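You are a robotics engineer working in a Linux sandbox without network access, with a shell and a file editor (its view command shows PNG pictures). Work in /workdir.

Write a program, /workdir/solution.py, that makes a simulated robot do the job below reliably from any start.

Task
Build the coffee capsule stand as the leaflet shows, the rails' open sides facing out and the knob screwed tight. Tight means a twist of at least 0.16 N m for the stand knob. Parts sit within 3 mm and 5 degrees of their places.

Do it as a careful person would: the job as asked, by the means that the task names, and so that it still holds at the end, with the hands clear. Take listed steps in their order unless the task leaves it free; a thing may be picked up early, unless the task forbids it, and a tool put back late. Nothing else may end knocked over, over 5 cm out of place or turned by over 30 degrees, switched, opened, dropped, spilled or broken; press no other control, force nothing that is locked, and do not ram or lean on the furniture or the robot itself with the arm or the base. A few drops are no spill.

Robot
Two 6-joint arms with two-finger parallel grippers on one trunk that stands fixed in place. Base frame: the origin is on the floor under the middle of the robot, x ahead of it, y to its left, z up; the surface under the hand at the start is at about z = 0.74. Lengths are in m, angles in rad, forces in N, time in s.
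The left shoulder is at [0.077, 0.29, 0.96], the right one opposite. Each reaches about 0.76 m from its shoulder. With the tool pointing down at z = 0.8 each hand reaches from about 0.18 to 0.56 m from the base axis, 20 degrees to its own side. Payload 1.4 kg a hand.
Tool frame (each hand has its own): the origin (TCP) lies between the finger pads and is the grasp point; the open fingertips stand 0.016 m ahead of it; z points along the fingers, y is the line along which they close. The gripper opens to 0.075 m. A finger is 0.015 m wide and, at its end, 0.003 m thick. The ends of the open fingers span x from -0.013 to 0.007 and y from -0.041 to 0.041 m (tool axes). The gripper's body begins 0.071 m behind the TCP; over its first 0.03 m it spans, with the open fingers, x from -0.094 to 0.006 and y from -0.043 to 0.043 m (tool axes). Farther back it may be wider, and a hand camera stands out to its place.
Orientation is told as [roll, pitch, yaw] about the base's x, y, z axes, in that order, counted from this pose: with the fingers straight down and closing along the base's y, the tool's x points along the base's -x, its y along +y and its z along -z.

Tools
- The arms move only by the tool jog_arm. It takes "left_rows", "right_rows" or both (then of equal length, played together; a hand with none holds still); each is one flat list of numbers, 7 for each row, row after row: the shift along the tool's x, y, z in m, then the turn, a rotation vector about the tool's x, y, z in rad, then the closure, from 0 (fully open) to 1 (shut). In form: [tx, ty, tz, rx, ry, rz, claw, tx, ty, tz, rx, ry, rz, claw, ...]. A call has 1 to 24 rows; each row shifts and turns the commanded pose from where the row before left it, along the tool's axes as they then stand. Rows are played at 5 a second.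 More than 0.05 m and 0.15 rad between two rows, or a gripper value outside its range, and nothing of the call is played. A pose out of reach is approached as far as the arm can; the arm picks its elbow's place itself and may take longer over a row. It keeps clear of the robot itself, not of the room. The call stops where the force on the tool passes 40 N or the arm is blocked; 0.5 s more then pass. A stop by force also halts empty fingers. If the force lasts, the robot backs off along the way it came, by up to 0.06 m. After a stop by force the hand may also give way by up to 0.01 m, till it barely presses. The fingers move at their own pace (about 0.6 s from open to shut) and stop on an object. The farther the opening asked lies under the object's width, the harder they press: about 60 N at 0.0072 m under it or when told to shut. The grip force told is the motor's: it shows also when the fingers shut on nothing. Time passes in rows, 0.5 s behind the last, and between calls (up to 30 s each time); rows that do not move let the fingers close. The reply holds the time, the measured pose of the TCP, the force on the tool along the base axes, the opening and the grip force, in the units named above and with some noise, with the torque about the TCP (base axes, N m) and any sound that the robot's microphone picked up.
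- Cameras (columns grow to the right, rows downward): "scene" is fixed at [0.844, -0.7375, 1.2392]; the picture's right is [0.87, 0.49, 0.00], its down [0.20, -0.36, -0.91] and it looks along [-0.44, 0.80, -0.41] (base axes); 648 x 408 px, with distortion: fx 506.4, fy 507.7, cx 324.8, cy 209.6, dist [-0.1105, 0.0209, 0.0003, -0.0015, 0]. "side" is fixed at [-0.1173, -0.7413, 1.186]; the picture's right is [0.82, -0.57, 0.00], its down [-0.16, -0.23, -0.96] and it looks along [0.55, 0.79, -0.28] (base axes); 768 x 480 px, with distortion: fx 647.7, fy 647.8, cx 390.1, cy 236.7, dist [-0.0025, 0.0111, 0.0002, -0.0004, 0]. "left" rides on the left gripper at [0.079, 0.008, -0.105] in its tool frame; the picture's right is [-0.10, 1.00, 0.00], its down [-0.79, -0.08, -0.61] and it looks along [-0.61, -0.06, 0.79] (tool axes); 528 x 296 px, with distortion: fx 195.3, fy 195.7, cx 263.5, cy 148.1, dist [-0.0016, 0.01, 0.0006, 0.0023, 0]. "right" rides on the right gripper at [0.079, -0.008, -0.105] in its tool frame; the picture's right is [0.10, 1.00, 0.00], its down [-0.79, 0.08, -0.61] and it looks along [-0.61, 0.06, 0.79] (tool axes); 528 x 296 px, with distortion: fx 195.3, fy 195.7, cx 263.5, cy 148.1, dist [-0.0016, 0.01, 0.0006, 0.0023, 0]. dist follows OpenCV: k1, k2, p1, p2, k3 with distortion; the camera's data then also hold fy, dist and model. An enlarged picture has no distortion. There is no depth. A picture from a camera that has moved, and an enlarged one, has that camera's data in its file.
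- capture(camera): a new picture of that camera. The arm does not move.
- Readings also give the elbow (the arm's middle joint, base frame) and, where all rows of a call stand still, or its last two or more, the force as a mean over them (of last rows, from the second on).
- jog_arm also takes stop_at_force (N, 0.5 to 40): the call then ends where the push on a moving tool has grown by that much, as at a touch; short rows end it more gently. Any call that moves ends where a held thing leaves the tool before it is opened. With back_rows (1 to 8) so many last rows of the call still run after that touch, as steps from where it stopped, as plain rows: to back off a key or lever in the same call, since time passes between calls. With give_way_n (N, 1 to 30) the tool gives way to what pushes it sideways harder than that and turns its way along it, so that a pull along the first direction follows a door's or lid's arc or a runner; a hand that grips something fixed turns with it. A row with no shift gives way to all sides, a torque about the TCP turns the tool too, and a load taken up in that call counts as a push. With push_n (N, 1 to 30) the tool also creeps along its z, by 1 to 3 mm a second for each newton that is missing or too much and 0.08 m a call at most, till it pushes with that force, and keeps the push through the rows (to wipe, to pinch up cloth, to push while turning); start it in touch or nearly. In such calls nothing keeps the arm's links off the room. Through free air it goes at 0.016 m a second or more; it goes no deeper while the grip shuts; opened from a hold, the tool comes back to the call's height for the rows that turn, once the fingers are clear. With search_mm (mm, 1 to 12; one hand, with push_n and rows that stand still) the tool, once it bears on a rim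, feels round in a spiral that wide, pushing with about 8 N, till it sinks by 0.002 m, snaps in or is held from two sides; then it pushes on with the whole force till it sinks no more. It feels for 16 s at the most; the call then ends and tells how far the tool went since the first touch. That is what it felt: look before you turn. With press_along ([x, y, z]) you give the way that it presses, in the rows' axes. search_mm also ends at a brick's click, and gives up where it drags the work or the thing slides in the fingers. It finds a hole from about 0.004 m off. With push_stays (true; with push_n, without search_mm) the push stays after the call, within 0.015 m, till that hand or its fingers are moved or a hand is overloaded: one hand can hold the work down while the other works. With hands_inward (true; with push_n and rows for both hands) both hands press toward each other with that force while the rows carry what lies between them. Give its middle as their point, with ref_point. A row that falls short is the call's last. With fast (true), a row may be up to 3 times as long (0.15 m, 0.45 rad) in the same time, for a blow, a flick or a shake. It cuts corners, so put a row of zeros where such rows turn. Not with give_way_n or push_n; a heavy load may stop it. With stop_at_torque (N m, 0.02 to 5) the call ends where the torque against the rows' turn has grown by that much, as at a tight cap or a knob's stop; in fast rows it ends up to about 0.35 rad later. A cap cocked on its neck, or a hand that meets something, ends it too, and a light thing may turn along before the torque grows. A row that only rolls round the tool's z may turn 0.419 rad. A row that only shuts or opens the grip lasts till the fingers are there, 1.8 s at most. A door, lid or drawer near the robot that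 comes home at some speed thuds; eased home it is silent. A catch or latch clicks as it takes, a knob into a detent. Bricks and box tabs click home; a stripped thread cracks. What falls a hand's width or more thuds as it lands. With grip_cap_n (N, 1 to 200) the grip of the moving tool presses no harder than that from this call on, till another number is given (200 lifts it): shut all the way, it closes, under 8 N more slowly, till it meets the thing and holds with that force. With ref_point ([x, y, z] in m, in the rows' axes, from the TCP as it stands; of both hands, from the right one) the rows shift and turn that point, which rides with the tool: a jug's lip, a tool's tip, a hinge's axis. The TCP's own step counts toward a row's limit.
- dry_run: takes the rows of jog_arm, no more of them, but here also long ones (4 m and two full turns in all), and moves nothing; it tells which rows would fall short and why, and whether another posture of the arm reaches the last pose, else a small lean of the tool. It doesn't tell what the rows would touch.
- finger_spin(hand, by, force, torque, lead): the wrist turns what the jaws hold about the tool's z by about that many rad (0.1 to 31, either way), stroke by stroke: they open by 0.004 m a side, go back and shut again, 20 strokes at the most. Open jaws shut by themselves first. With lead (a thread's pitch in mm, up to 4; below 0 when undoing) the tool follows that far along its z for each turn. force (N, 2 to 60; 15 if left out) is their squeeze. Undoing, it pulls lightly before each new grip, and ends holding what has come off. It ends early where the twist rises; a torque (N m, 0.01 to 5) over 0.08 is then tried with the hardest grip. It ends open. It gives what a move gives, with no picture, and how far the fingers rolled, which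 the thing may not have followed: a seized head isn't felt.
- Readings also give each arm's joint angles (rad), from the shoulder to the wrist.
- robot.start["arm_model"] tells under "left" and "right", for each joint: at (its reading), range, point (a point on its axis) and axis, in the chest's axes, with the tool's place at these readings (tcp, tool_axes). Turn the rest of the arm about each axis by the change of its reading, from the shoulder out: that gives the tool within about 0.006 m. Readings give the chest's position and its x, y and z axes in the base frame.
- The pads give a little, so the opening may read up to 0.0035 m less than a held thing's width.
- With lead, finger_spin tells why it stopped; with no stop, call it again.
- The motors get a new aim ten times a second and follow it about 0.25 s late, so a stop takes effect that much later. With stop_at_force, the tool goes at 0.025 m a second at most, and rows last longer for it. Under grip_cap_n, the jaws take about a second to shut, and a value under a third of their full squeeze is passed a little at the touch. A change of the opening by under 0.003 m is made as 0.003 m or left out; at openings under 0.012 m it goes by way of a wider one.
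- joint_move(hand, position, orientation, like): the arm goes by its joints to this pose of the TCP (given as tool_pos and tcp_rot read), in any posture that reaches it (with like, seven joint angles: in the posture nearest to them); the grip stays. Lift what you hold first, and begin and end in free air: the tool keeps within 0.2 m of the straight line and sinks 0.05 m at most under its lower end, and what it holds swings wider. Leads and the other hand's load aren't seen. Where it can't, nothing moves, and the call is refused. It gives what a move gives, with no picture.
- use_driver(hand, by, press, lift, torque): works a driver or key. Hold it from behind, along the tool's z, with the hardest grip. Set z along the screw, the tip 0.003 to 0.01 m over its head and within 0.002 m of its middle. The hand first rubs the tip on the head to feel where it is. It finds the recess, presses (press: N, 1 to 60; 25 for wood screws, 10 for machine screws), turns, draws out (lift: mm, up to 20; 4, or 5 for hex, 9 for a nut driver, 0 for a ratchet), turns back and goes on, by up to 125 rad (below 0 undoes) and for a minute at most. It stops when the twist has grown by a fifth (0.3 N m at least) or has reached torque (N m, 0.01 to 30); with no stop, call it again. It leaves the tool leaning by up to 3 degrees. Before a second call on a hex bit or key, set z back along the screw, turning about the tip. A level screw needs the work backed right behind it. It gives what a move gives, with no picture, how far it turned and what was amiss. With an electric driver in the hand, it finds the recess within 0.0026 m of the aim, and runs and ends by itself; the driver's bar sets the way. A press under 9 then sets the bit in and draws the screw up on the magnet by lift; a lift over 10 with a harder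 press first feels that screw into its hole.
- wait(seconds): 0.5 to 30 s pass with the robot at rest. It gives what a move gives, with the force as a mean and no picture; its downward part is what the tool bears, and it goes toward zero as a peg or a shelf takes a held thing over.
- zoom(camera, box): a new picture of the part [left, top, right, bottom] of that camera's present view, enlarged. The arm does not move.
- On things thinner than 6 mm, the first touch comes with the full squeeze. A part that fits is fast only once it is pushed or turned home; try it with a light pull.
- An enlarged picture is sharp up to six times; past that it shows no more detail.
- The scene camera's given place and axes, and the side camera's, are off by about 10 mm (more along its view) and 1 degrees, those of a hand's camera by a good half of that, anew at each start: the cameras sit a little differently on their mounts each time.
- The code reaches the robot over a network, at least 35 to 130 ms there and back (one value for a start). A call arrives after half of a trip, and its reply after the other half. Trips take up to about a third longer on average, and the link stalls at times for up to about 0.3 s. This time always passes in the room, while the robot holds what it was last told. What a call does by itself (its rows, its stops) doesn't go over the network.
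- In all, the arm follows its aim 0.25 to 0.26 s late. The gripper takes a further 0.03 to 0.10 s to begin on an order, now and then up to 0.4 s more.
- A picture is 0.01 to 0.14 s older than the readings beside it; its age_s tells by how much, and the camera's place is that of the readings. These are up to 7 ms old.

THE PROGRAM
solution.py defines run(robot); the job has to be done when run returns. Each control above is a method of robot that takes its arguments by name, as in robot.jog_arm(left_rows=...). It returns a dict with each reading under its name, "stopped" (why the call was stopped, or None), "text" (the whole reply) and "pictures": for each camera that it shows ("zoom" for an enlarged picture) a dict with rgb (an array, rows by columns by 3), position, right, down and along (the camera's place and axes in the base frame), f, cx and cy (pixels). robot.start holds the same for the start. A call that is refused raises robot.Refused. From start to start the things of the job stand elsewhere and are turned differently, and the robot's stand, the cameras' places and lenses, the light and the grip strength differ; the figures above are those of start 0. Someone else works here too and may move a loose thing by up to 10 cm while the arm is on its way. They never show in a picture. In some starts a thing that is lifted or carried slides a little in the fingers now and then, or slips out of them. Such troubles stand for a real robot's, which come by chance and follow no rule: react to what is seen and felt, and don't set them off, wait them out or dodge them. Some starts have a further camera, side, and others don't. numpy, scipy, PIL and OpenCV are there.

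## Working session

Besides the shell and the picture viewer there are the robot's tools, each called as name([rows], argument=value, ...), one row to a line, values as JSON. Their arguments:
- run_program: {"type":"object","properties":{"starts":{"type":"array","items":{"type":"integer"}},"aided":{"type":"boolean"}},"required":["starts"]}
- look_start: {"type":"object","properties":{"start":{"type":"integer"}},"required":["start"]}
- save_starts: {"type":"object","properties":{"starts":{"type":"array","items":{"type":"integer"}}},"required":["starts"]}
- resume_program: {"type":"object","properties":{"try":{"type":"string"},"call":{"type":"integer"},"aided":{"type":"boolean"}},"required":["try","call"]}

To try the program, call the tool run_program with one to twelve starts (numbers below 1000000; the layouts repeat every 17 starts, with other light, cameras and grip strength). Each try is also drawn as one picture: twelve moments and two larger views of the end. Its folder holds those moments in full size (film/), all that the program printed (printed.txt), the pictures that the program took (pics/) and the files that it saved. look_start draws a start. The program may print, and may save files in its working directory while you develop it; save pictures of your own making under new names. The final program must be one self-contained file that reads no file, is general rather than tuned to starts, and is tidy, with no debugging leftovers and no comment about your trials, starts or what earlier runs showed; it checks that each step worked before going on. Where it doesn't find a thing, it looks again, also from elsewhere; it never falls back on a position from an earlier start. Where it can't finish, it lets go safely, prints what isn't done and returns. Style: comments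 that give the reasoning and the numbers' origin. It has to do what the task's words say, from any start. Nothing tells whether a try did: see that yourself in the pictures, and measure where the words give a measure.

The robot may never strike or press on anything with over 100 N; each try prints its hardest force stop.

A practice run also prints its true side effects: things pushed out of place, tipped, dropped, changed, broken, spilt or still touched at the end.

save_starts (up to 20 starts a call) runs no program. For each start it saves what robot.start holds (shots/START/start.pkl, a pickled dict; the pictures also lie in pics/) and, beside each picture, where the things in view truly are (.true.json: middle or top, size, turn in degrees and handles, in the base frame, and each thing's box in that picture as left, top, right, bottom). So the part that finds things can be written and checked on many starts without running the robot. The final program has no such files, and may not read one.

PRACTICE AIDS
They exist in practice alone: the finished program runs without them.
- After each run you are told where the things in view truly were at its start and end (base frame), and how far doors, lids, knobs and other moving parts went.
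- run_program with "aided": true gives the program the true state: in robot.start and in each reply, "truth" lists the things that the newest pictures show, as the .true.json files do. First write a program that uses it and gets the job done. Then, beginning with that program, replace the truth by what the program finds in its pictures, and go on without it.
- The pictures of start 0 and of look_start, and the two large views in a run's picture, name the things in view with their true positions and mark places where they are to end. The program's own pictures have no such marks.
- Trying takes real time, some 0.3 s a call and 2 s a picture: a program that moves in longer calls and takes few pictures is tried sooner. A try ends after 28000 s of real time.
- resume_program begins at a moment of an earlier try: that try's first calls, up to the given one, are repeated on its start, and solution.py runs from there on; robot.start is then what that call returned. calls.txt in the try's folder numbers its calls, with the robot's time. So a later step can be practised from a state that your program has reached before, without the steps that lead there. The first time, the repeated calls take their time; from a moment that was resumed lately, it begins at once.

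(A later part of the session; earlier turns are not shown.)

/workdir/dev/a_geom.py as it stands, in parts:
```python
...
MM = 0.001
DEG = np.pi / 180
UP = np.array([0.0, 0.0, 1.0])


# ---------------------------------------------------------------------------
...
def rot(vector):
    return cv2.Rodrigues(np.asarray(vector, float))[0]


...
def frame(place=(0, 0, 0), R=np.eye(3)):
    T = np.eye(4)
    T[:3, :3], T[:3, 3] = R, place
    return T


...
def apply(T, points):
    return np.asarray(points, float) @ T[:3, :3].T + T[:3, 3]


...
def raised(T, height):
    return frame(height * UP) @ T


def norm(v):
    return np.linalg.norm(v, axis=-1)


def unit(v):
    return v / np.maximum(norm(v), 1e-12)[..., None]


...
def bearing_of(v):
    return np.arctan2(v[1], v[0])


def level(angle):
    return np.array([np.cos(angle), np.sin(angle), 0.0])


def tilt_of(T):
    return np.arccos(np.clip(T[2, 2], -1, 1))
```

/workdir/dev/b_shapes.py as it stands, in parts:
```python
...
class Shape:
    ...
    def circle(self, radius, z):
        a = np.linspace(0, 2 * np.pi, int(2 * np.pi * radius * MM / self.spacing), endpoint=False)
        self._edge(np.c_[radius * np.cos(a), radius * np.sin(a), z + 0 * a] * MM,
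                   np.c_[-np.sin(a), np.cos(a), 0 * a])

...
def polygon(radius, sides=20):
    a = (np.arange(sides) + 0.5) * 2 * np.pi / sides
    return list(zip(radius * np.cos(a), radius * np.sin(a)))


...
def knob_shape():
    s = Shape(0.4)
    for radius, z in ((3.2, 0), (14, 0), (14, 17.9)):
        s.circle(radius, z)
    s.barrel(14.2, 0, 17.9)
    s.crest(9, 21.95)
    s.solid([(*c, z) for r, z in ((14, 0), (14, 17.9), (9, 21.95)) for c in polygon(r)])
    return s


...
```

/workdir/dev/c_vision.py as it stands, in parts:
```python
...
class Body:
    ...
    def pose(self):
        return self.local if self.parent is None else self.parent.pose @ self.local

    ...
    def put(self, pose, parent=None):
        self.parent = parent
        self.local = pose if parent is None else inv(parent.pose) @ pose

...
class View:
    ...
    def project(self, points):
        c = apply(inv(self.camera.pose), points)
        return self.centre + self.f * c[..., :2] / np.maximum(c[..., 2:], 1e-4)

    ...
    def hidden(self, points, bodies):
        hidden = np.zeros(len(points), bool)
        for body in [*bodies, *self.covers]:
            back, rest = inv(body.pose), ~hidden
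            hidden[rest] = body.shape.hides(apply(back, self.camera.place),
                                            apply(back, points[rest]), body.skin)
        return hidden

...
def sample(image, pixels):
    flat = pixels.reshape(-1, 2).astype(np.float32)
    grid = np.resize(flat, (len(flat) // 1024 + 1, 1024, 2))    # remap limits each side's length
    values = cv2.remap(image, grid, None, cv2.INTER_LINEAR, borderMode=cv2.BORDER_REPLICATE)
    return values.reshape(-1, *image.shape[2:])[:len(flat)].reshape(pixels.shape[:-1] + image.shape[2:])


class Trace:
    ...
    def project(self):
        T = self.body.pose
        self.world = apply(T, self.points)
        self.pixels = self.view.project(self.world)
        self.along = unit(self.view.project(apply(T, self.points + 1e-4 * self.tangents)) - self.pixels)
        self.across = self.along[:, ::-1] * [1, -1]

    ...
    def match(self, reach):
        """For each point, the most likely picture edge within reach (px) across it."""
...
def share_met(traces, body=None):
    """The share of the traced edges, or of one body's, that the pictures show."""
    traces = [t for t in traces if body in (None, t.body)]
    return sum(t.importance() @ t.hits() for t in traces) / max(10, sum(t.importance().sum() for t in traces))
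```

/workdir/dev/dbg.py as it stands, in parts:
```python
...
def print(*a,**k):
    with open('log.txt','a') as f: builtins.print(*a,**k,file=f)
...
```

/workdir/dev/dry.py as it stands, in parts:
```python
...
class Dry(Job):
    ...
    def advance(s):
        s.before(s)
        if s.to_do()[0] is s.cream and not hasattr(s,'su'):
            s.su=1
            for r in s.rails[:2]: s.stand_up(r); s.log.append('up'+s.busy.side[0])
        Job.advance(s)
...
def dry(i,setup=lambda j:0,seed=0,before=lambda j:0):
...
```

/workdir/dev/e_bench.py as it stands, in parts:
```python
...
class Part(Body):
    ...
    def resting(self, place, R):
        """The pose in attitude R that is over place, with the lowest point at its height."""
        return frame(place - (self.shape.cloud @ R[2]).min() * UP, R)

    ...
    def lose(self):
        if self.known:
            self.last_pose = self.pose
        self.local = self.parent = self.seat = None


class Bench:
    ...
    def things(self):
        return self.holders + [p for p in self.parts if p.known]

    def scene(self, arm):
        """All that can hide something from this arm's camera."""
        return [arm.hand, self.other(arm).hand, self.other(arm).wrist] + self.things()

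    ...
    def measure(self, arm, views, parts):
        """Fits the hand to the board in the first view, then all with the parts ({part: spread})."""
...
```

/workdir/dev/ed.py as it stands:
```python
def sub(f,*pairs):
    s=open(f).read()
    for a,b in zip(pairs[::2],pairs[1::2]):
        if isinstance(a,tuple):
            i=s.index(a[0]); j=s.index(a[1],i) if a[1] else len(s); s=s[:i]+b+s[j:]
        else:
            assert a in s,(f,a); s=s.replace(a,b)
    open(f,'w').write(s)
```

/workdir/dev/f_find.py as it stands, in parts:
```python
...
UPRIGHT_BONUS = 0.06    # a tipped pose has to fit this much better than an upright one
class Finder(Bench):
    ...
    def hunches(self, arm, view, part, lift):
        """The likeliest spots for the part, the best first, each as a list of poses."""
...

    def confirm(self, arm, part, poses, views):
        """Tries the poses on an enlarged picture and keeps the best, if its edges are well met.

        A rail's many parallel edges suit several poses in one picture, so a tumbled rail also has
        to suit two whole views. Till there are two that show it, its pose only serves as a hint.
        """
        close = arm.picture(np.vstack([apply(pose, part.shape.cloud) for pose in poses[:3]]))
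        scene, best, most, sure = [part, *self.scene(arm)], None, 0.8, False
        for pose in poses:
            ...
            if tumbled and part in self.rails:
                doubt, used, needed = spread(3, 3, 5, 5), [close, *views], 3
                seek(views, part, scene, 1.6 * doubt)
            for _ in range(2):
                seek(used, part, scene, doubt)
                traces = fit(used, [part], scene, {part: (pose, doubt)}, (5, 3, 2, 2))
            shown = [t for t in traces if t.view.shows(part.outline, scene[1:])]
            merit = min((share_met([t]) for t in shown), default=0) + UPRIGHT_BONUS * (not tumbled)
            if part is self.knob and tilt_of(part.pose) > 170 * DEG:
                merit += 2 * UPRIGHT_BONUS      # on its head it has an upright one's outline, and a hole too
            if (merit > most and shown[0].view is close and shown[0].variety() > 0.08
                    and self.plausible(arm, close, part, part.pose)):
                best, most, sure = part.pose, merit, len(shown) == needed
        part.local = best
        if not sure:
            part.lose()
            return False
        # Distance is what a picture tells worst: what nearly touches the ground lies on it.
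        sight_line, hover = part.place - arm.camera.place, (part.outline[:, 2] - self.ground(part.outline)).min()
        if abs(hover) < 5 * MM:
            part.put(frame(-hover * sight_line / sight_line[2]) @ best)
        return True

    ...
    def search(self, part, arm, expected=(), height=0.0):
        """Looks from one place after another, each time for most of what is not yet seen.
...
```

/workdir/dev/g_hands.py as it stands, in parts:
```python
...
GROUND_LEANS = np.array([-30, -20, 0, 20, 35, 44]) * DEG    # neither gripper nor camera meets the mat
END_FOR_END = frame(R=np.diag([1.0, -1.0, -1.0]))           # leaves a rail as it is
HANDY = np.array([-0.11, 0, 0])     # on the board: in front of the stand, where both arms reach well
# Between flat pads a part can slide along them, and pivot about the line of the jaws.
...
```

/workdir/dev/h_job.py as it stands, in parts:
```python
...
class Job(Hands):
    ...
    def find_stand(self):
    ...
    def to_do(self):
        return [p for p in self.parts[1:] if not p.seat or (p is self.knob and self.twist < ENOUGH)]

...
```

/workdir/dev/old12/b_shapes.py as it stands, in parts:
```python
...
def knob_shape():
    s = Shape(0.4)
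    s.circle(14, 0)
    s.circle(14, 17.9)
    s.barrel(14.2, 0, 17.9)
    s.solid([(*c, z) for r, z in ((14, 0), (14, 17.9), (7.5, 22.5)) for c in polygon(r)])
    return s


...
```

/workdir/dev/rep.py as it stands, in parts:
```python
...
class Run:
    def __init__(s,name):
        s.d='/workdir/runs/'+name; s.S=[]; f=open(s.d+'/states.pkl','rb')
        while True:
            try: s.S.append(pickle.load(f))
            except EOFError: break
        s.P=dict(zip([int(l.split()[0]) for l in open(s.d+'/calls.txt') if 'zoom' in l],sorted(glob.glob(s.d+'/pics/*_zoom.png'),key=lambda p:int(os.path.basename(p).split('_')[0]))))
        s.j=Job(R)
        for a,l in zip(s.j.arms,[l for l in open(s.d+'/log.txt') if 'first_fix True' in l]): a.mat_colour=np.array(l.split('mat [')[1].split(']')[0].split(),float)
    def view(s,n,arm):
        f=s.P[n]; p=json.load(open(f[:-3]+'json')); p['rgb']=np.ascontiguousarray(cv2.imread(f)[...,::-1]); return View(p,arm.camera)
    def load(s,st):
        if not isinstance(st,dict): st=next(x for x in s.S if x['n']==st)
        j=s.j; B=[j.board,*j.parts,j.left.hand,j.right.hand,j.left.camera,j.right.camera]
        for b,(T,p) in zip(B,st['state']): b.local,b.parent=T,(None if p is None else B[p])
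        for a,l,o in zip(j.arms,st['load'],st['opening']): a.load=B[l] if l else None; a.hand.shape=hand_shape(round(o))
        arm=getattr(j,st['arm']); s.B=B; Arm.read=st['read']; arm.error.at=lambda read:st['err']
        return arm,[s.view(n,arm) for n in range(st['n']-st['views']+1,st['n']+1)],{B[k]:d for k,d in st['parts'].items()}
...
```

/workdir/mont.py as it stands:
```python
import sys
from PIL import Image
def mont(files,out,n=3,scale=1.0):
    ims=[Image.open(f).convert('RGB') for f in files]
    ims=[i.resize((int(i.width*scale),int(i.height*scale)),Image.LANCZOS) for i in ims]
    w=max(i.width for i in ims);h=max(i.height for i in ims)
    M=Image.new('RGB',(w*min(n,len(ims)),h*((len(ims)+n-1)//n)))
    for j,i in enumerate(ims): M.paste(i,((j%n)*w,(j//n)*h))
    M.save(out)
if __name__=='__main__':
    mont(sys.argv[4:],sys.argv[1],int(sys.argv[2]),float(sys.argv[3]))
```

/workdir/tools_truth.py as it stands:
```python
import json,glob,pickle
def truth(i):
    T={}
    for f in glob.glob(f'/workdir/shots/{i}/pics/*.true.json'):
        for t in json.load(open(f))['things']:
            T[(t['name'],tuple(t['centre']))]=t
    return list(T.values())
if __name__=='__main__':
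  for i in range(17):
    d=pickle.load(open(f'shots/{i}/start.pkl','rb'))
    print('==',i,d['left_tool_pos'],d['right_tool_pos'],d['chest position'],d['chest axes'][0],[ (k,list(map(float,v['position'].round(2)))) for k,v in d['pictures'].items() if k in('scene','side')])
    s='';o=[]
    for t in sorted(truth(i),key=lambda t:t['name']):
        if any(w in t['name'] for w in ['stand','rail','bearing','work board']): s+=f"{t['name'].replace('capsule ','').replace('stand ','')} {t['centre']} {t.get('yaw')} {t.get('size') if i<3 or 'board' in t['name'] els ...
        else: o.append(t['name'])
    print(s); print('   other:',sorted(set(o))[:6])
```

```bash
cd /workdir; for r in 031_start115 031_start61 031_start53; do echo == $r; ./lg $r 150 | sed -n '/plan knob/,$p' | grep -v "lower\|inspect stand\|put_aside\|sits" | head -42; done
```

```text
== 031_start115
[391] plan knob left lean 40 z 12 from -31 to seat -30 
[395] TROUBLE the knob is not where it should be sight<grasp<mount<advance<build
[402] search knob [379.1 0.7 752. ] tilt 0.1 yaw -4 (2s)
[402] plan knob left lean 40 z 12 from -34 to seat -30 
[412] grasp l lead [-0.4 1.8 -2.4] gap 26.8 off [-0. 0.1 -0.1 -0.1 0.1 0.3] 
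 [433] heard: thud
[436] DROP knob [([0.435, 0.098, 0.766], -30.0, 91)] [([0.51, 0.1, 0.845], -90.0, 0)]
[436] TROUBLE dropped start_thread<mount<advance<build
[448] search knob [430.6 88.3 766.2] tilt 91.0 yaw -61 (3s)
[448] plan knob NONE 
[448] TROUBLE the knob can't be taken where it lies shove<make_reachable<mount<advance<build
[454] search knob [431. 88.1 766.3] tilt 91.1 yaw -41 
[454] plan knob NONE 
[454] TROUBLE the knob can't be taken where it lies shove<make_reachable<mount<advance<build
[460] search knob [439.4 103.4 765.9] tilt 86.7 yaw -172 
[460] plan knob NONE 
[460] TROUBLE the knob can't be taken where it lies shove<make_reachable<mount<advance<build
[466] search knob [431.1 88.3 766.3] tilt 91.1 yaw -52 
[466] plan knob NONE 
[466] TROUBLE the knob can't be taken where it lies shove<make_reachable<mount<advance<build
[472] search knob [430.7 88.6 766.1] tilt 91.1 yaw 170 
[472] plan knob NONE 
[472] TROUBLE the knob can't be taken where it lies shove<make_reachable<mount<advance<build
[478] search knob [430.8 88.1 766.6] tilt 92.3 yaw -63 
[478] plan knob NONE 
[478] TROUBLE the knob can't be taken where it lies shove<make_reachable<mount<advance<build
[484] search knob [430.6 88.3 766.1] tilt 91.0 yaw 172 
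[484] plan knob NONE 
[484] TROUBLE the knob can't be taken where it lies shove<make_reachable<mount<advance<build
[490] search knob [431. 88.2 766.3] tilt 91.1 yaw -40 
[490] plan knob NONE 
[490] TROUBLE the knob can't be taken where it lies shove<make_reachable<mount<advance<build
[496] search knob [430.7 88.5 766.1] tilt 91.0 yaw -147 
[496] plan knob NONE 
[496] TROUBLE the knob can't be taken where it lies shove<make_reachable<mount<advance<build
[502] search knob [431. 88.2 766.2] tilt 91.1 yaw 167 
[502] plan knob NONE 
[502] TROUBLE the knob can't be taken where it lies shove<make_reachable<mount<advance<build
[508] search knob [431.1 88. 766.2] tilt 91.1 yaw -132 (2s)
[508] plan knob NONE 
[508] TROUBLE the knob can't be taken where it lies shove<make_reachable<mount<advance<build
[514] search knob [439.6 103.3 765.8] tilt 86.5 yaw -117 
== 031_start61
[423] plan knob right lean 45 z 12 from 63 to seat 30 
[440] grasp r lead [-2.4 -0.1 -2.5] gap 26.9 off [ 1. -0.5 0.1 0.1 0.1 -0.3] 
[443] TROUBLE no clear way for the right arm route<travel<carry<mount<advance<build
[446] landing [-150. 150. 0.4] tilt 2 in hand 46 
[468] search knob [253.3 196.7 752.1] tilt 0.3 yaw 5 (2s)
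[468] plan knob right lean 45 z 12 from 95 to seat 30 
[477] grasp r lead [-3.3 -1. -4.4] gap 26.9 off [ 1.5 0.1 0.6 0.2 0.1 -0. ] 
 [494] heard: thud
[497] DROP knob [([0.508, 0.126, 0.763], -6.0, 0)] [([0.41, 0.05, 0.845], -90.0, 0)]
[497] TROUBLE dropped start_thread<mount<advance<build
[522] search knob [503.3 118.8 768.4] tilt 179.3 yaw -174 (7s)
[522] plan knob NONE 
[538] shove . (30s)
[540] search knob [470.7 132. 752. ] tilt 0.1 yaw -0 
[540] plan knob left lean 45 z 12 from -90 to seat -30 
[552] grasp l lead [-0.1 1.2 -1. ] gap 26.9 off [ 0.4 -0.7 0.3 -0.1 -0. -0.3] 
 [574] heard: thud
[577] DROP knob [([0.48, -0.033, 0.763], 49.0, 0)] [([0.41, 0.05, 0.845], -90.0, 0)]
[577] TROUBLE dropped start_thread<mount<advance<build
[611] search knob [473.9 -39.2 752. ] tilt 0.1 yaw 4 (9s)
[611] plan knob right lean 45 z 12 from 94 to seat 30 
[624] grasp r lead [-0.7 0. -2.4] gap 26.9 off [ 1.5 -0.4 0.2 0.2 -0.2 -0. ] 
 [641] heard: thud
[644] DROP knob [([0.333, -0.016, 0.763], -47.0, 0)] [([0.41, 0.05, 0.845], -90.0, 0)]
[644] TROUBLE dropped start_thread<mount<advance<build
[669] search knob [327.1 -22.8 752.1] tilt 0.2 yaw -2 (8s)
[669] plan knob right lean 45 z 12 from 58 to seat 30 
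[683] grasp r lead [-0.1 -1.6 -1.5] gap 26.5 off [-0.7 0.7 -0.4 0.3 -0.3 -0.2] 
[706] start_thread 183.8 
[917] tighten 0.28 friction 0.06 
[924] inspect knob [404. 42.7 929.5] tilt 0.0 yaw 0 
The stand is built; the knob took 0.28 N m.
cpu 237 wall 2171
== 031_start53
[545] plan knob NONE 
[563] grasp r lead [ -8. -7.1 -10.2] gap 26.8 off [-1.4 0.9 -1.4 -0.4 -0.3 0.2] 
[566] landing [-150. -60. 14.8] tilt 93 in hand -123 
[581] search knob [359.9 -81. 765.9] tilt 89.7 yaw -174 
[581] plan knob right lean 50 z 12 from 99 to seat 50 
[590] grasp r lead [ 5.3 -1. 2.2] gap 27.1 off [ 1.9 3. 1.4 -0.5 0.2 1. ] 
 [607] heard: thud
[610] DROP knob [([0.468, -0.091, 0.763], 105.0, 0)] [([0.51, 0.0, 0.845], -90.0, 0)]
[610] TROUBLE dropped start_thread<mount<advance<build
[622] search knob [467.5 -93.9 752. ] tilt 0.2 yaw -0 (2s)
[622] plan knob right lean 45 z 12 from 45 to seat 50 
[638] grasp r lead [ 0. -2.4 -2. ] gap 27.1 off [ 0.7 -0.6 -0.4 -0. -0.3 0.2] 
 [666] heard: thud
[669] DROP knob [([0.481, -0.158, 0.763], -134.0, 180)] [([0.51, 0.0, 0.845], -90.0, 0)]
[669] TROUBLE dropped start_thread<mount<advance<build
[694] search knob [ 480.9 -160.2 774. ] tilt 179.7 yaw -175 (7s)
[694] plan knob NONE 
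[705] grasp r lead [1.3 0.4 1.1] gap 27.1 off [ 0.5 -0.6 1.6 -0.1 0.1 0.1] 
[708] landing [-150. -60. 18.] tilt 105 in hand -135 
[724] search knob [356.4 -58.1 766.1] tilt 90.7 yaw 178 
[724] plan knob NONE 
[734] grasp r lead [ 1. -2.2 1.3] gap 27.1 off [ 1.4 -1.2 0.2 -0.3 0. -0.3] 
[737] landing [-150. -60. 3.6] tilt 15 in hand -45 
[753] search knob [361.8 -60.2 752.1] tilt 0.6 yaw 0 
[753] plan knob left lean 45 z 12 from -45 to seat -40 
[765] grasp l lead [ 1.3 -0.8 0.3] gap 27.1 off [ 0.3 -0.2 -0.6 0.1 -0.1 -0.2] 
 [787] heard: thud
[790] DROP knob [([0.434, 0.141, 0.763], -47.0, 180)] [([0.51, 0.0, 0.845], -90.0, 0)]
[790] TROUBLE dropped start_thread<mount<advance<build
[814] search knob [433.5 138.3 774. ] tilt 179.8 yaw -176 (7s)
[814] plan knob NONE 
[824] grasp l lead [ 0.1 -0.7 -0.8] gap 27.1 off [ 0.5 0.8 1. 0.2 -0.2 -0.1] 
[827] landing [-150. 240. 18.2] tilt 105 in hand -135 
[844] search knob [358.7 236.7 766.3] tilt 91.0 yaw 69 (4s)
[844] plan knob NONE 
[860] grasp l lead [-0.6 1.3 0.6] gap 26.6 off [ 0.5 -0.2 -0.3 -0.4 -0.1 0.2] 
[863] landing [-150. 240. 8.] tilt 35 in hand -65 
[879] search knob [362.2 236.3 752.2] tilt 0.9 yaw 1 
[879] plan knob right lean 45 z 12 from 61 to seat 35 
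[884] TROUBLE the knob is not where it should be sight<grasp<mount<advance<build
[891] search knob [431. 190.1 752.1] tilt 0.5 yaw -5 (2s)
[891] plan knob left lean 40 z 12 from -20 to seat -40 
```

```bash
cd /workdir; ./lg 031_start120 150 | sed -n '/plan knob/,$p' | grep -v "inspect stand\|put_aside\|sits" | head -40
```

```text
[380] plan knob left lean 40 z 12 from -74 to seat -45 
[390] grasp l lead [-1.2 0.7 -1.4] gap 26.7 off [ 0.8 -0.5 0.4 -0.3 -0.3 0.2] 
 [409] heard: thud
[412] DROP knob [([0.26, -0.004, 0.763], -87.0, 180)] [([0.41, -0.05, 0.845], -90.0, 0)]
[412] TROUBLE dropped start_thread<mount<advance<build
[437] search knob [257.8 -10. 774. ] tilt 179.9 yaw -177 (6s)
[437] plan knob NONE 
[448] grasp l lead [-0.2 -0.3 -0.9] gap 27.1 off [-0.2 1. 0.6 0.1 -0.2 -0.3] 
[451] landing [-150. 240. 18.] tilt 105 in hand -135 
[461] lower 3.3 l lead [ 2. 0.4 -12.9] gap 27.1 
[466] search knob [244.3 187.5 765.8] tilt 89.7 yaw 49 (2s)
[466] plan knob left lean 50 z 12 from -29 to seat -60 
[478] grasp l lead [ 0.5 -0.5 1.2] gap 26.7 off [ 1.1 0.2 0.2 0.1 -0.1 0. ] 
[498] DROP knob [([0.398, -0.079, 0.928], 13.0, 90)] [([0.41, -0.05, 0.845], -90.0, 0)]
[498] TROUBLE dropped start_thread<mount<advance<build
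[510] search knob [398.8 -95.7 927.5] tilt 88.2 yaw 177 (3s)
[510] plan knob NONE 
[520] grasp l lead [0.2 1. 2.9] gap 26.9 off [ 0.6 -0.5 0.1 -0.1 0.1 -0.1] 
[523] landing [-150. 240. 3.5] tilt 15 in hand -45 
[534] lower 1.7 l lead [ -2.3 1.7 -12.3] gap 26.9 
[539] search knob [261.1 182.1 752.2] tilt 0.7 yaw 0 
[539] plan knob right lean 40 z 12 from 90 to seat 30 
[551] grasp r lead [-0.1 2.3 1. ] gap 27.1 off [-0.5 0. -0.7 -0.1 0.1 0.1] (3s)
 [571] heard: thud
[574] DROP knob [([0.282, -0.144, 0.763], -114.0, 180)] [([0.41, -0.05, 0.845], -90.0, 0)]
[574] TROUBLE dropped start_thread<mount<advance<build
[600] search knob [ 279.9 -150.3 774. ] tilt 179.7 yaw 168 (6s)
[600] plan knob NONE 
[610] grasp l lead [-0.1 0.9 -1.5] gap 27.1 off [ 1. -0.3 0.3 0.3 0.1 0.1] (3s)
[613] landing [-150. 240. 17.2] tilt 105 in hand -135 
[622] lower 4.1 l lead [ -1.2 1.4 -10.9] gap 27.1 
[629] search knob [250.1 194.5 765.9] tilt 89.4 yaw -112 (3s)
[629] plan knob NONE 
[641] grasp r lead [-2.7 1.1 -1.5] gap 26.7 off [-0.6 0.6 0.1 0.1 -0. 0.3] (8s)
[644] landing [-150. -60. 3.6] tilt 15 in hand -45 
[653] lower 4.4 r lead [ 2.2 1.3 -13.9] gap 26.9 
[659] search knob [ 257.3 -117.9 774.1] tilt 179.2 yaw 180 (3s)
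[659] plan knob NONE 
[670] grasp l lead [ 1.1 0.8 -1. ] gap 27.1 off [ 0.2 -0.4 -1. 0.1 -0.2 0. ] (3s)
[673] landing [-150. 240. 18.] tilt 105 in hand -135 
```

```bash
cd /workdir; ls runs/031_start120 | tr '\n' ' '; ./lg 031_start120 150 | grep "search knob" | tail -n +8 | head -12; ./rng 031_start120 626 630 | sort | uniq -c | sort -k10 | tail -20; ./rng 031_start61 519 522 | uniq; ls runs/031_start120/d | grep '^062[6-9]\|^063[0-9]' | tr '\n' ' '; ls runs/031_start61/d | grep '^052' | tr '\n' ' '
```

```text
calls.txt d film film.png log.txt pics printed.txt solution.py states.pkl [659] search knob [ 257.3 -117.9 774.1] tilt 179.2 yaw 180 (3s)
[690] search knob [250.7 192.7 765.9] tilt 89.2 yaw -109 (3s)
[775] search knob [ 260.2 -120.2 774. ] tilt 179.8 yaw -177 
[806] search knob [244.7 187.2 765.8] tilt 89.2 yaw -45 (2s)
[891] search knob [ 256.4 -118.2 774. ] tilt 179.8 yaw 179 (2s)
[921] search knob [245.5 190.7 766. ] tilt 90.1 yaw 61 (2s)
[949] search knob [ 258.1 -115.8 774. ] tilt 179.8 yaw 180 
[980] search knob [246.3 191. 765.9] tilt 89.7 yaw -108 
[1067] search knob [ 259.1 -122.1 752. ] tilt 0.2 yaw -4 
[1157] search knob [ 258.3 -115.3 774. ] tilt 179.9 yaw -178 
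[1189] search knob [246.3 188.4 765.7] tilt 89.2 yaw 38 (2s)
[1277] search knob [ 257.6 -116.6 774. ] tilt 179.7 yaw 175 
      1 [629] plan knob NONE 
      1  [629] try knob [250.1 194.6 768.2] tilt 89.4 yaw -104 0.85 1
      1 [629] search knob [250.1 194.5 765.9] tilt 89.4 yaw -112 (3s)
      1  [629] try knob [250.1 194.5 768.2] tilt 89.4 yaw -112 0.90 1
      1  [629] try knob [250.1 194.5 768.2] tilt 89.4 yaw -97 0.91 1
      1  [629] try knob [265.3 185.5 768.7] tilt 89.7 yaw 135 0.89 1
      1  [629] try knob [250.1 194.5 768.1] tilt 89.4 yaw 44 0.90 1
      1  [629] try knob [265.3 185.5 768.7] tilt 89.7 yaw 95 0.88 1
 [522] try knob [502.7 118.9 751. ] tilt 0.3 yaw -3 0.89 1
 [522] try knob [502.6 119. 751.1] tilt 0.3 yaw -6 0.91 1
 [522] try knob [503.6 118. 768.2] tilt 96.7 yaw -16 0.75 1
 [522] try knob [505.1 118.4 767.2] tilt 100.2 yaw -13 0.85 1
 [522] try knob [507.4 118.9 764.6] tilt 97.2 yaw -9 0.92 1
 [522] try knob [507.3 118.6 764.6] tilt 97.1 yaw -2 0.89 1
 [522] try knob [505.9 118.7 765.9] tilt 178.6 yaw -177 0.90 1
 [522] try knob [503.3 118.8 768.4] tilt 179.3 yaw -174 0.94 1
 [522] try knob [492.9 119.4 760.7] tilt 89.6 yaw -80 0.83 1
 [522] try knob [492.8 119.3 760.8] tilt 89.8 yaw 84 0.79 1
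 [522] try knob [488.5 108.2 771.6] tilt 91.6 yaw -130 0.74 1
 [522] try knob [494. 119.8 759.4] tilt 89.1 yaw -72 0.82 1
 [522] try knob [492.8 119.3 760.8] tilt 89.8 yaw 81 0.79 1
 [522] try knob [502.9 120. 768.9] tilt 94.5 yaw 25 0.73 1
 [522] try knob [506.7 119. 765.4] tilt 98.1 yaw 4 0.87 1
 [522] try knob [490. 117.7 763. ] tilt 86.8 yaw 16 0.69 1
 [522] try knob [492.6 119.3 761. ] tilt 89.8 yaw 85 0.76 1
 [522] try knob [492.8 106.5 767.3] tilt 86.3 yaw 30 0.68 1
 [522] try knob [493.7 107. 766.3] tilt 82.9 yaw 60 0.69 1
[522] search knob [503.3 118.8 768.4] tilt 179.3 yaw -174 (7s)
[522] plan knob NONE 
0629c85.png 0629c88.png 0629c89.png 0629c90.png 0629c91.png 0635.png 0638.png 0522c68.png 0522c69.png 0522c73.png 0522c74.png 0522c75.png 0522c76.png 0522c79.png 0522c82.png 0522c83.png 0522c85.png 0522c87.png 0522c89.png 0522c90.png 0522c91.png 0522c92.png 0522c94.png 0526.png 
```

```bash
cd /workdir; A=runs/031_start120/d; B=runs/031_start61/d; python3 mont.py v/a.png 2 1 $A/0629c91.png $A/0629c89.png $B/0522c94.png $B/0522c91.png; python3 mont.py v/b.png 1 1 $A/0635.png $A/0644.png; python3 -c "
import cv2,numpy as np
cv2.imwrite('v/a.png',np.vstack([cv2.imread('v/a.png'),cv2.imread('v/b.png')]))"
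```

```text
(no output)
```

View /workdir/v/a.png

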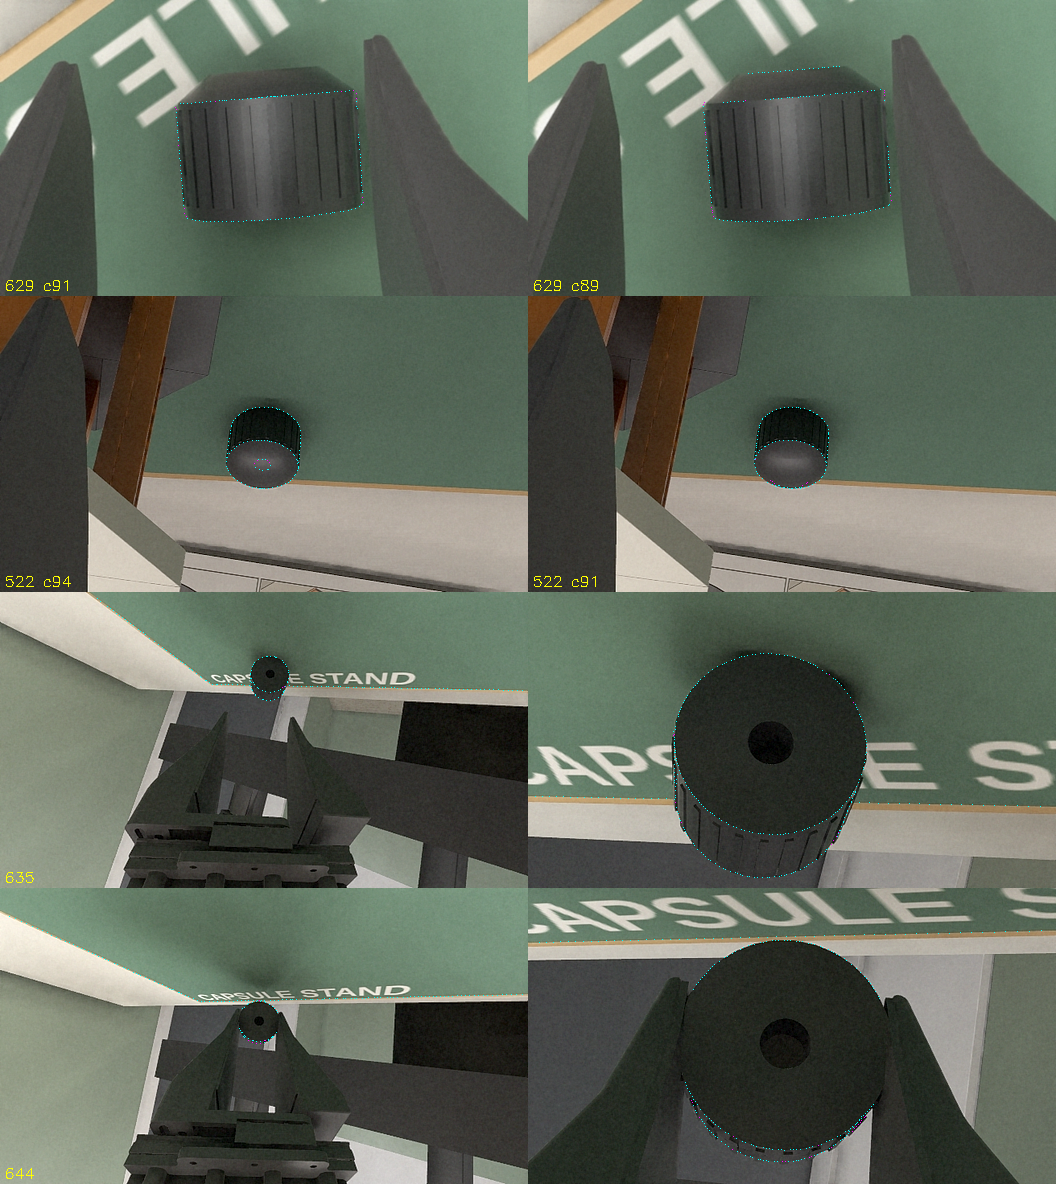

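```bash
cd /workdir/dev; python3 - <<'EOF'
from ed import sub
sub('b_shapes.py','''    for radius, z in ((3.2, 0), (14, 0), (14, 17.9)):
        s.circle(radius, z)
''','''    s.circle(14, 0)
    s.circle(14, 17.9)
''')
sub('f_find.py',
'''            if part is self.knob and tilt_of(part.pose) > 170 * DEG:
                merit += 2 * UPRIGHT_BONUS      # on its head it has an upright one's outline, and a hole too
''','',
'''        if not sure:
            part.lose()
''','''        if not sure or (part is self.knob and not self.tell_ends(close, scene[1:])):
            part.lose()
''',
'''    def confirm(self''','''    def tell_ends(self, view, others):
        """The knob's outline suits it either way round; its hole, a dark spot 6.5 mm wide, does not.

        Turns the knob's pose over if need be. Tells if the view shows an end well enough.
        """
        knob = self.knob
        poses = [knob.pose, knob.pose @ raised(END_FOR_END, 17.9 * MM)]
        facing = unit(knob.place - view.camera.place) @ knob.pose[:3, 2]
        hole_near, hole_far = poses if facing > 0 else poses[::-1]
        rings = [apply(hole_near, np.c_[polygon(radius * MM), np.zeros(20)]) for radius in (2, 5)]
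        if abs(facing) < 0.35 or view.hidden(rings[1], others).any():
            return False
        within, around = (sample(view.tones, view.project(ring)).mean(1) for ring in rings)
        knob.put(hole_near if np.median(around - within) > 5 else hole_far)
        return True

    def confirm(self''')
sub('g_hands.py','''END_FOR_END = frame(R=np.diag([1.0, -1.0, -1.0]))           # leaves a rail as it is
''','')
sub('a_geom.py','''UP = np.array([0.0, 0.0, 1.0])
''','''UP = np.array([0.0, 0.0, 1.0])
END_FOR_END = np.diag([1.0, -1.0, -1.0, 1.0])       # half a turn about x, which leaves a rail as it is
''')
EOF
cat > t19.py <<'EOF'
from rep import *
import re
def contrast(j,view):
    knob=j.knob; poses=[knob.pose,knob.pose@raised(END_FOR_END,17.9*MM)]
    facing=unit(knob.place-view.camera.place)@knob.pose[:3,2]; near=poses[0 if facing>0 else 1]
    rings=[apply(near,np.c_[polygon(r*MM),np.zeros(20)]) for r in (2,5)]
    w,a=(sample(view.tones,view.project(r)).mean(1) for r in rings)
    c=view.project(near[:3,3]); r=int(20*MM*view.f/norm(near[:3,3]-view.camera.place))
    im=cv2.resize(cv2.getRectSubPix(view.rgb,(2*r,2*r),tuple(map(float,c))),(90,90)); im=(255*(im/255.)**.6).astype(np.uint8)
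    return abs(facing),np.median(a-w),np.percentile(a-w,25),im
out=[]
for name in sys.argv[1:]:
    R_=Run(name); j=R_.j
    ns=[int(m[1]) for l in open(R_.d+'/log.txt') if (m:=re.match(r'\[(\d+)\] search knob \[',l))]
    for st in R_.S:
        if st['n']+2 in ns or st['n']+3 in ns:
            arm,views,parts=R_.load(st); j.measure(arm,views,parts); j.knob.lose(); n=st['n']+2 if st['n']+2 in ns else st['n']+3
            if not all(k in R_.P for k in range(st['n'],n+1)): continue
            v=R_.view(st['n']+1,arm); close=R_.view(n,arm); arm.picture=lambda p=None:close; Finder.tell_ends=lambda *a:True
            for d in (j.black,j.cream): d.seat=d.parent is j.foot
            if any(j.confirm(arm,j.knob,P,[v]) for P in j.hunches(arm,v,j.knob,0)): out.append(contrast(j,close))
        elif 9 in st['parts'] and st['state'][9][1] is None and st['parts'][9][0]>2.5*MM and st['n']<1000:
            arm,views,parts=R_.load(st); tr=j.measure(arm,views,parts)
            if share_met(tr,j.knob)>.7: out.append(contrast(j,views[1]))
out=sorted([o for o in out if o[0]>.35],key=lambda o:o[1]); T=[]
for f,c,q,im in out:
    im=im.copy(); cv2.putText(im,f'{c:.0f}/{q:.0f}',(2,12),0,.45,(255,255,0),1); cv2.putText(im,f'{f:.2f}',(2,86),0,.4,(255,255,0),1); T.append(im)
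T+=[T[0]*0]*(-len(T)%12); cv2.imwrite('/workdir/v/a.png',np.vstack([np.hstack(T[i:i+12]) for i in range(0,len(T),12)])[...,::-1])
EOF
time python3 t19.py 031_start120 031_start53 031_start61 031_start115
```

```text
real	1m13.590s
user	1m55.655s
sys	0m0.523s
```

View /workdir/v/a.png

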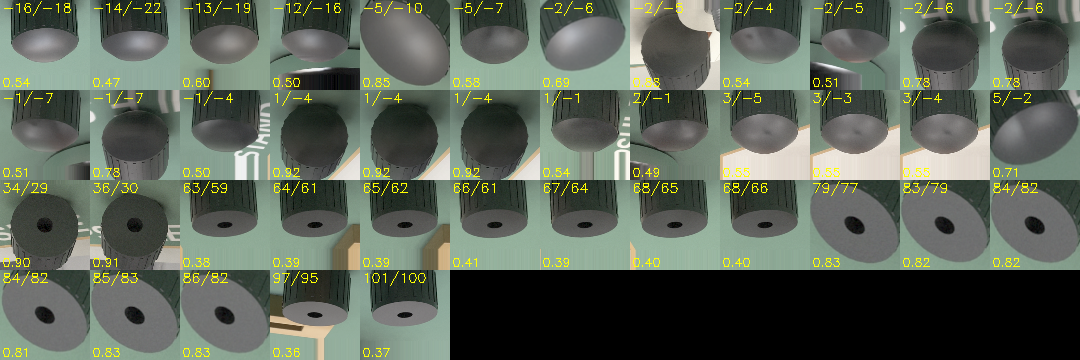

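```bash
cd /workdir/dev; python3 - <<'EOF'
from ed import sub
sub('f_find.py','''        knob.put(hole_near if np.median(around - within) > 5 else hole_far)
''','''        # The hole is darker all round, by 30 tones or so; a reflection in the cap only on one side.
        knob.put(hole_near if np.percentile(around - within, 25) > 10 else hole_far)
''')
EOF
cat > drynear.py <<'EOF'
"""small parts lying against the stand"""
from dry import *
import copy
def before(j):
    p=j.to_do()[0]
    if not j.foot.known: j.find_stand(); [j.search(q,j.busy) for q in j.parts if not q.known]
    if p.name[:2] not in sys.argv[1] or getattr(j,'inner',0): return
    for k in range(int(sys.argv[2])):
        c=copy.deepcopy(j,{id(x):x for x in [j.left.robot.start,j.left.lens,j.right.lens,*[b.shape for b in j.things()]]}); c.inner=1; c.log=[]; q=c.to_do()[0]; res='LOOP'; t0=time.time()
        a=k*2*np.pi/int(sys.argv[2]); t=j.rng.choice([0,90,180]) if p is j.knob else 0; r=j.rng.choice([.077,.095])
        T=q.resting(j.foot.place+r*level(a),rot([0,0,j.rng.uniform(0,6.3)])@rot([0,t*DEG,0])); q.put(T)
        try:
            for _ in range(8):
                c.advance()
                if q.seat: res='ok'; break
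        except Trouble as e: res='FAIL '+str(e)+' '+'<'.join(f.name for f in traceback.extract_tb(e.__traceback__)[:3:-1])
        print(I,p.name,t,'r%.0f at %.0f'%(r/MM,a/DEG),'%.0f'%(bearing_of(T[:3,2])/DEG),res,'%.0fs'%(time.time()-t0),*[x for x in c.log if x[-1]!='-'],flush=True)
for I in map(int,sys.argv[3:]): dry(I,seed=I,before=before)
EOF
export OMP_NUM_THREADS=1 OPENBLAS_NUM_THREADS=1; (timeout 550 python3 drynear.py kn 12 13 > /tmp/n1 &  timeout 550 python3 drynear.py kn 12 1 > /tmp/n2; wait); cat /tmp/n1 /tmp/n2 | cut -c1-150
```

```text
13 knob 180 r95 at 0 -67 FAIL the knob can't be taken where it lies shove<shove<make_reachable 51s
13 knob 180 r95 at 30 28 ok 4s Gl-25 put111 Gl-15 put31 kn:l40se
13 knob 0 r95 at 60 0 ok 3s kn:l45se
13 knob 180 r95 at 90 -31 ok 4s Gl45 put105 Gl25 put35 kn:l35se
13 knob 0 r77 at 120 0 ok 4s kn:l45se
13 knob 180 r77 at 150 30 ok 4s Gl45 put105 Gl25 put35 kn:l35se
13 knob 180 r95 at 180 -65 ok 4s Gl55 put95 Gl25 put35 kn:l35se
13 knob 90 r95 at 210 -173 ok 4s Gr55 put5 kn:l40se
13 knob 90 r95 at 240 -66 ok 4s Gr36 put25 kn:l40se
13 knob 0 r95 at 270 0 ok 3s kn:r45se
13 knob 90 r77 at 300 -7 FAIL the knob can't be taken where it lies shove<shove<make_reachable 120s shover100
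13 knob 180 r77 at 330 -94 FAIL the knob can't be taken where it lies shove<shove<make_reachable 54s
13 ok 276 272s slack 20  be:l35se bl:l35se ra:l40slD ra:r50slDx3 uplx2 cr:l40se kn:l40se
1 knob 90 r95 at 0 52 ok 11s Gr26 put71 kn:l50se
1 knob 180 r95 at 30 113 LOOP 6s Gl45 put105 Gl-15 put75 Gl-15 put75 Gl-15 put75 Gl-15 put75 Gl-15 put75 Gl-15 put75 Gl-15 put75
1 knob 180 r95 at 60 -61 LOOP 6s Gl45 put105 Gl-15 put75 Gl-15 put75 Gl-15 put75 Gl-15 put75 Gl-15 put75 Gl-15 put75 Gl-15 put75
1 knob 90 r77 at 90 -162 FAIL the knob can't be taken where it lies shove<shove<make_reachable 60s
1 knob 90 r77 at 120 -88 FAIL the knob can't be taken where it lies shove<shove<make_reachable 63s
1 knob 0 r95 at 150 0 ok 4s kn:l40se
1 knob 90 r77 at 180 109 FAIL the knob can't be taken where it lies shove<shove<make_reachable 57s
1 knob 180 r77 at 210 48 FAIL the knob can't be taken where it lies shove<shove<make_reachable 59s
1 knob 90 r77 at 240 73 FAIL the knob can't be taken where it lies shove<shove<make_reachable 61s
1 knob 90 r95 at 270 -89 ok 4s Gr35 put25 kn:l35se
1 knob 0 r77 at 300 0 FAIL the knob can't be taken where it lies shove<shove<make_reachable 59s
1 knob 0 r77 at 330 0 FAIL the knob can't be taken where it lies shove<shove<make_reachable 60s
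1 ok 275 462s slack 12  be:r35se bl:r40se ra:r25slD ra:r40slD ra:r30sl ra:r40slD upr upl cr:l40se kn:l40se
```

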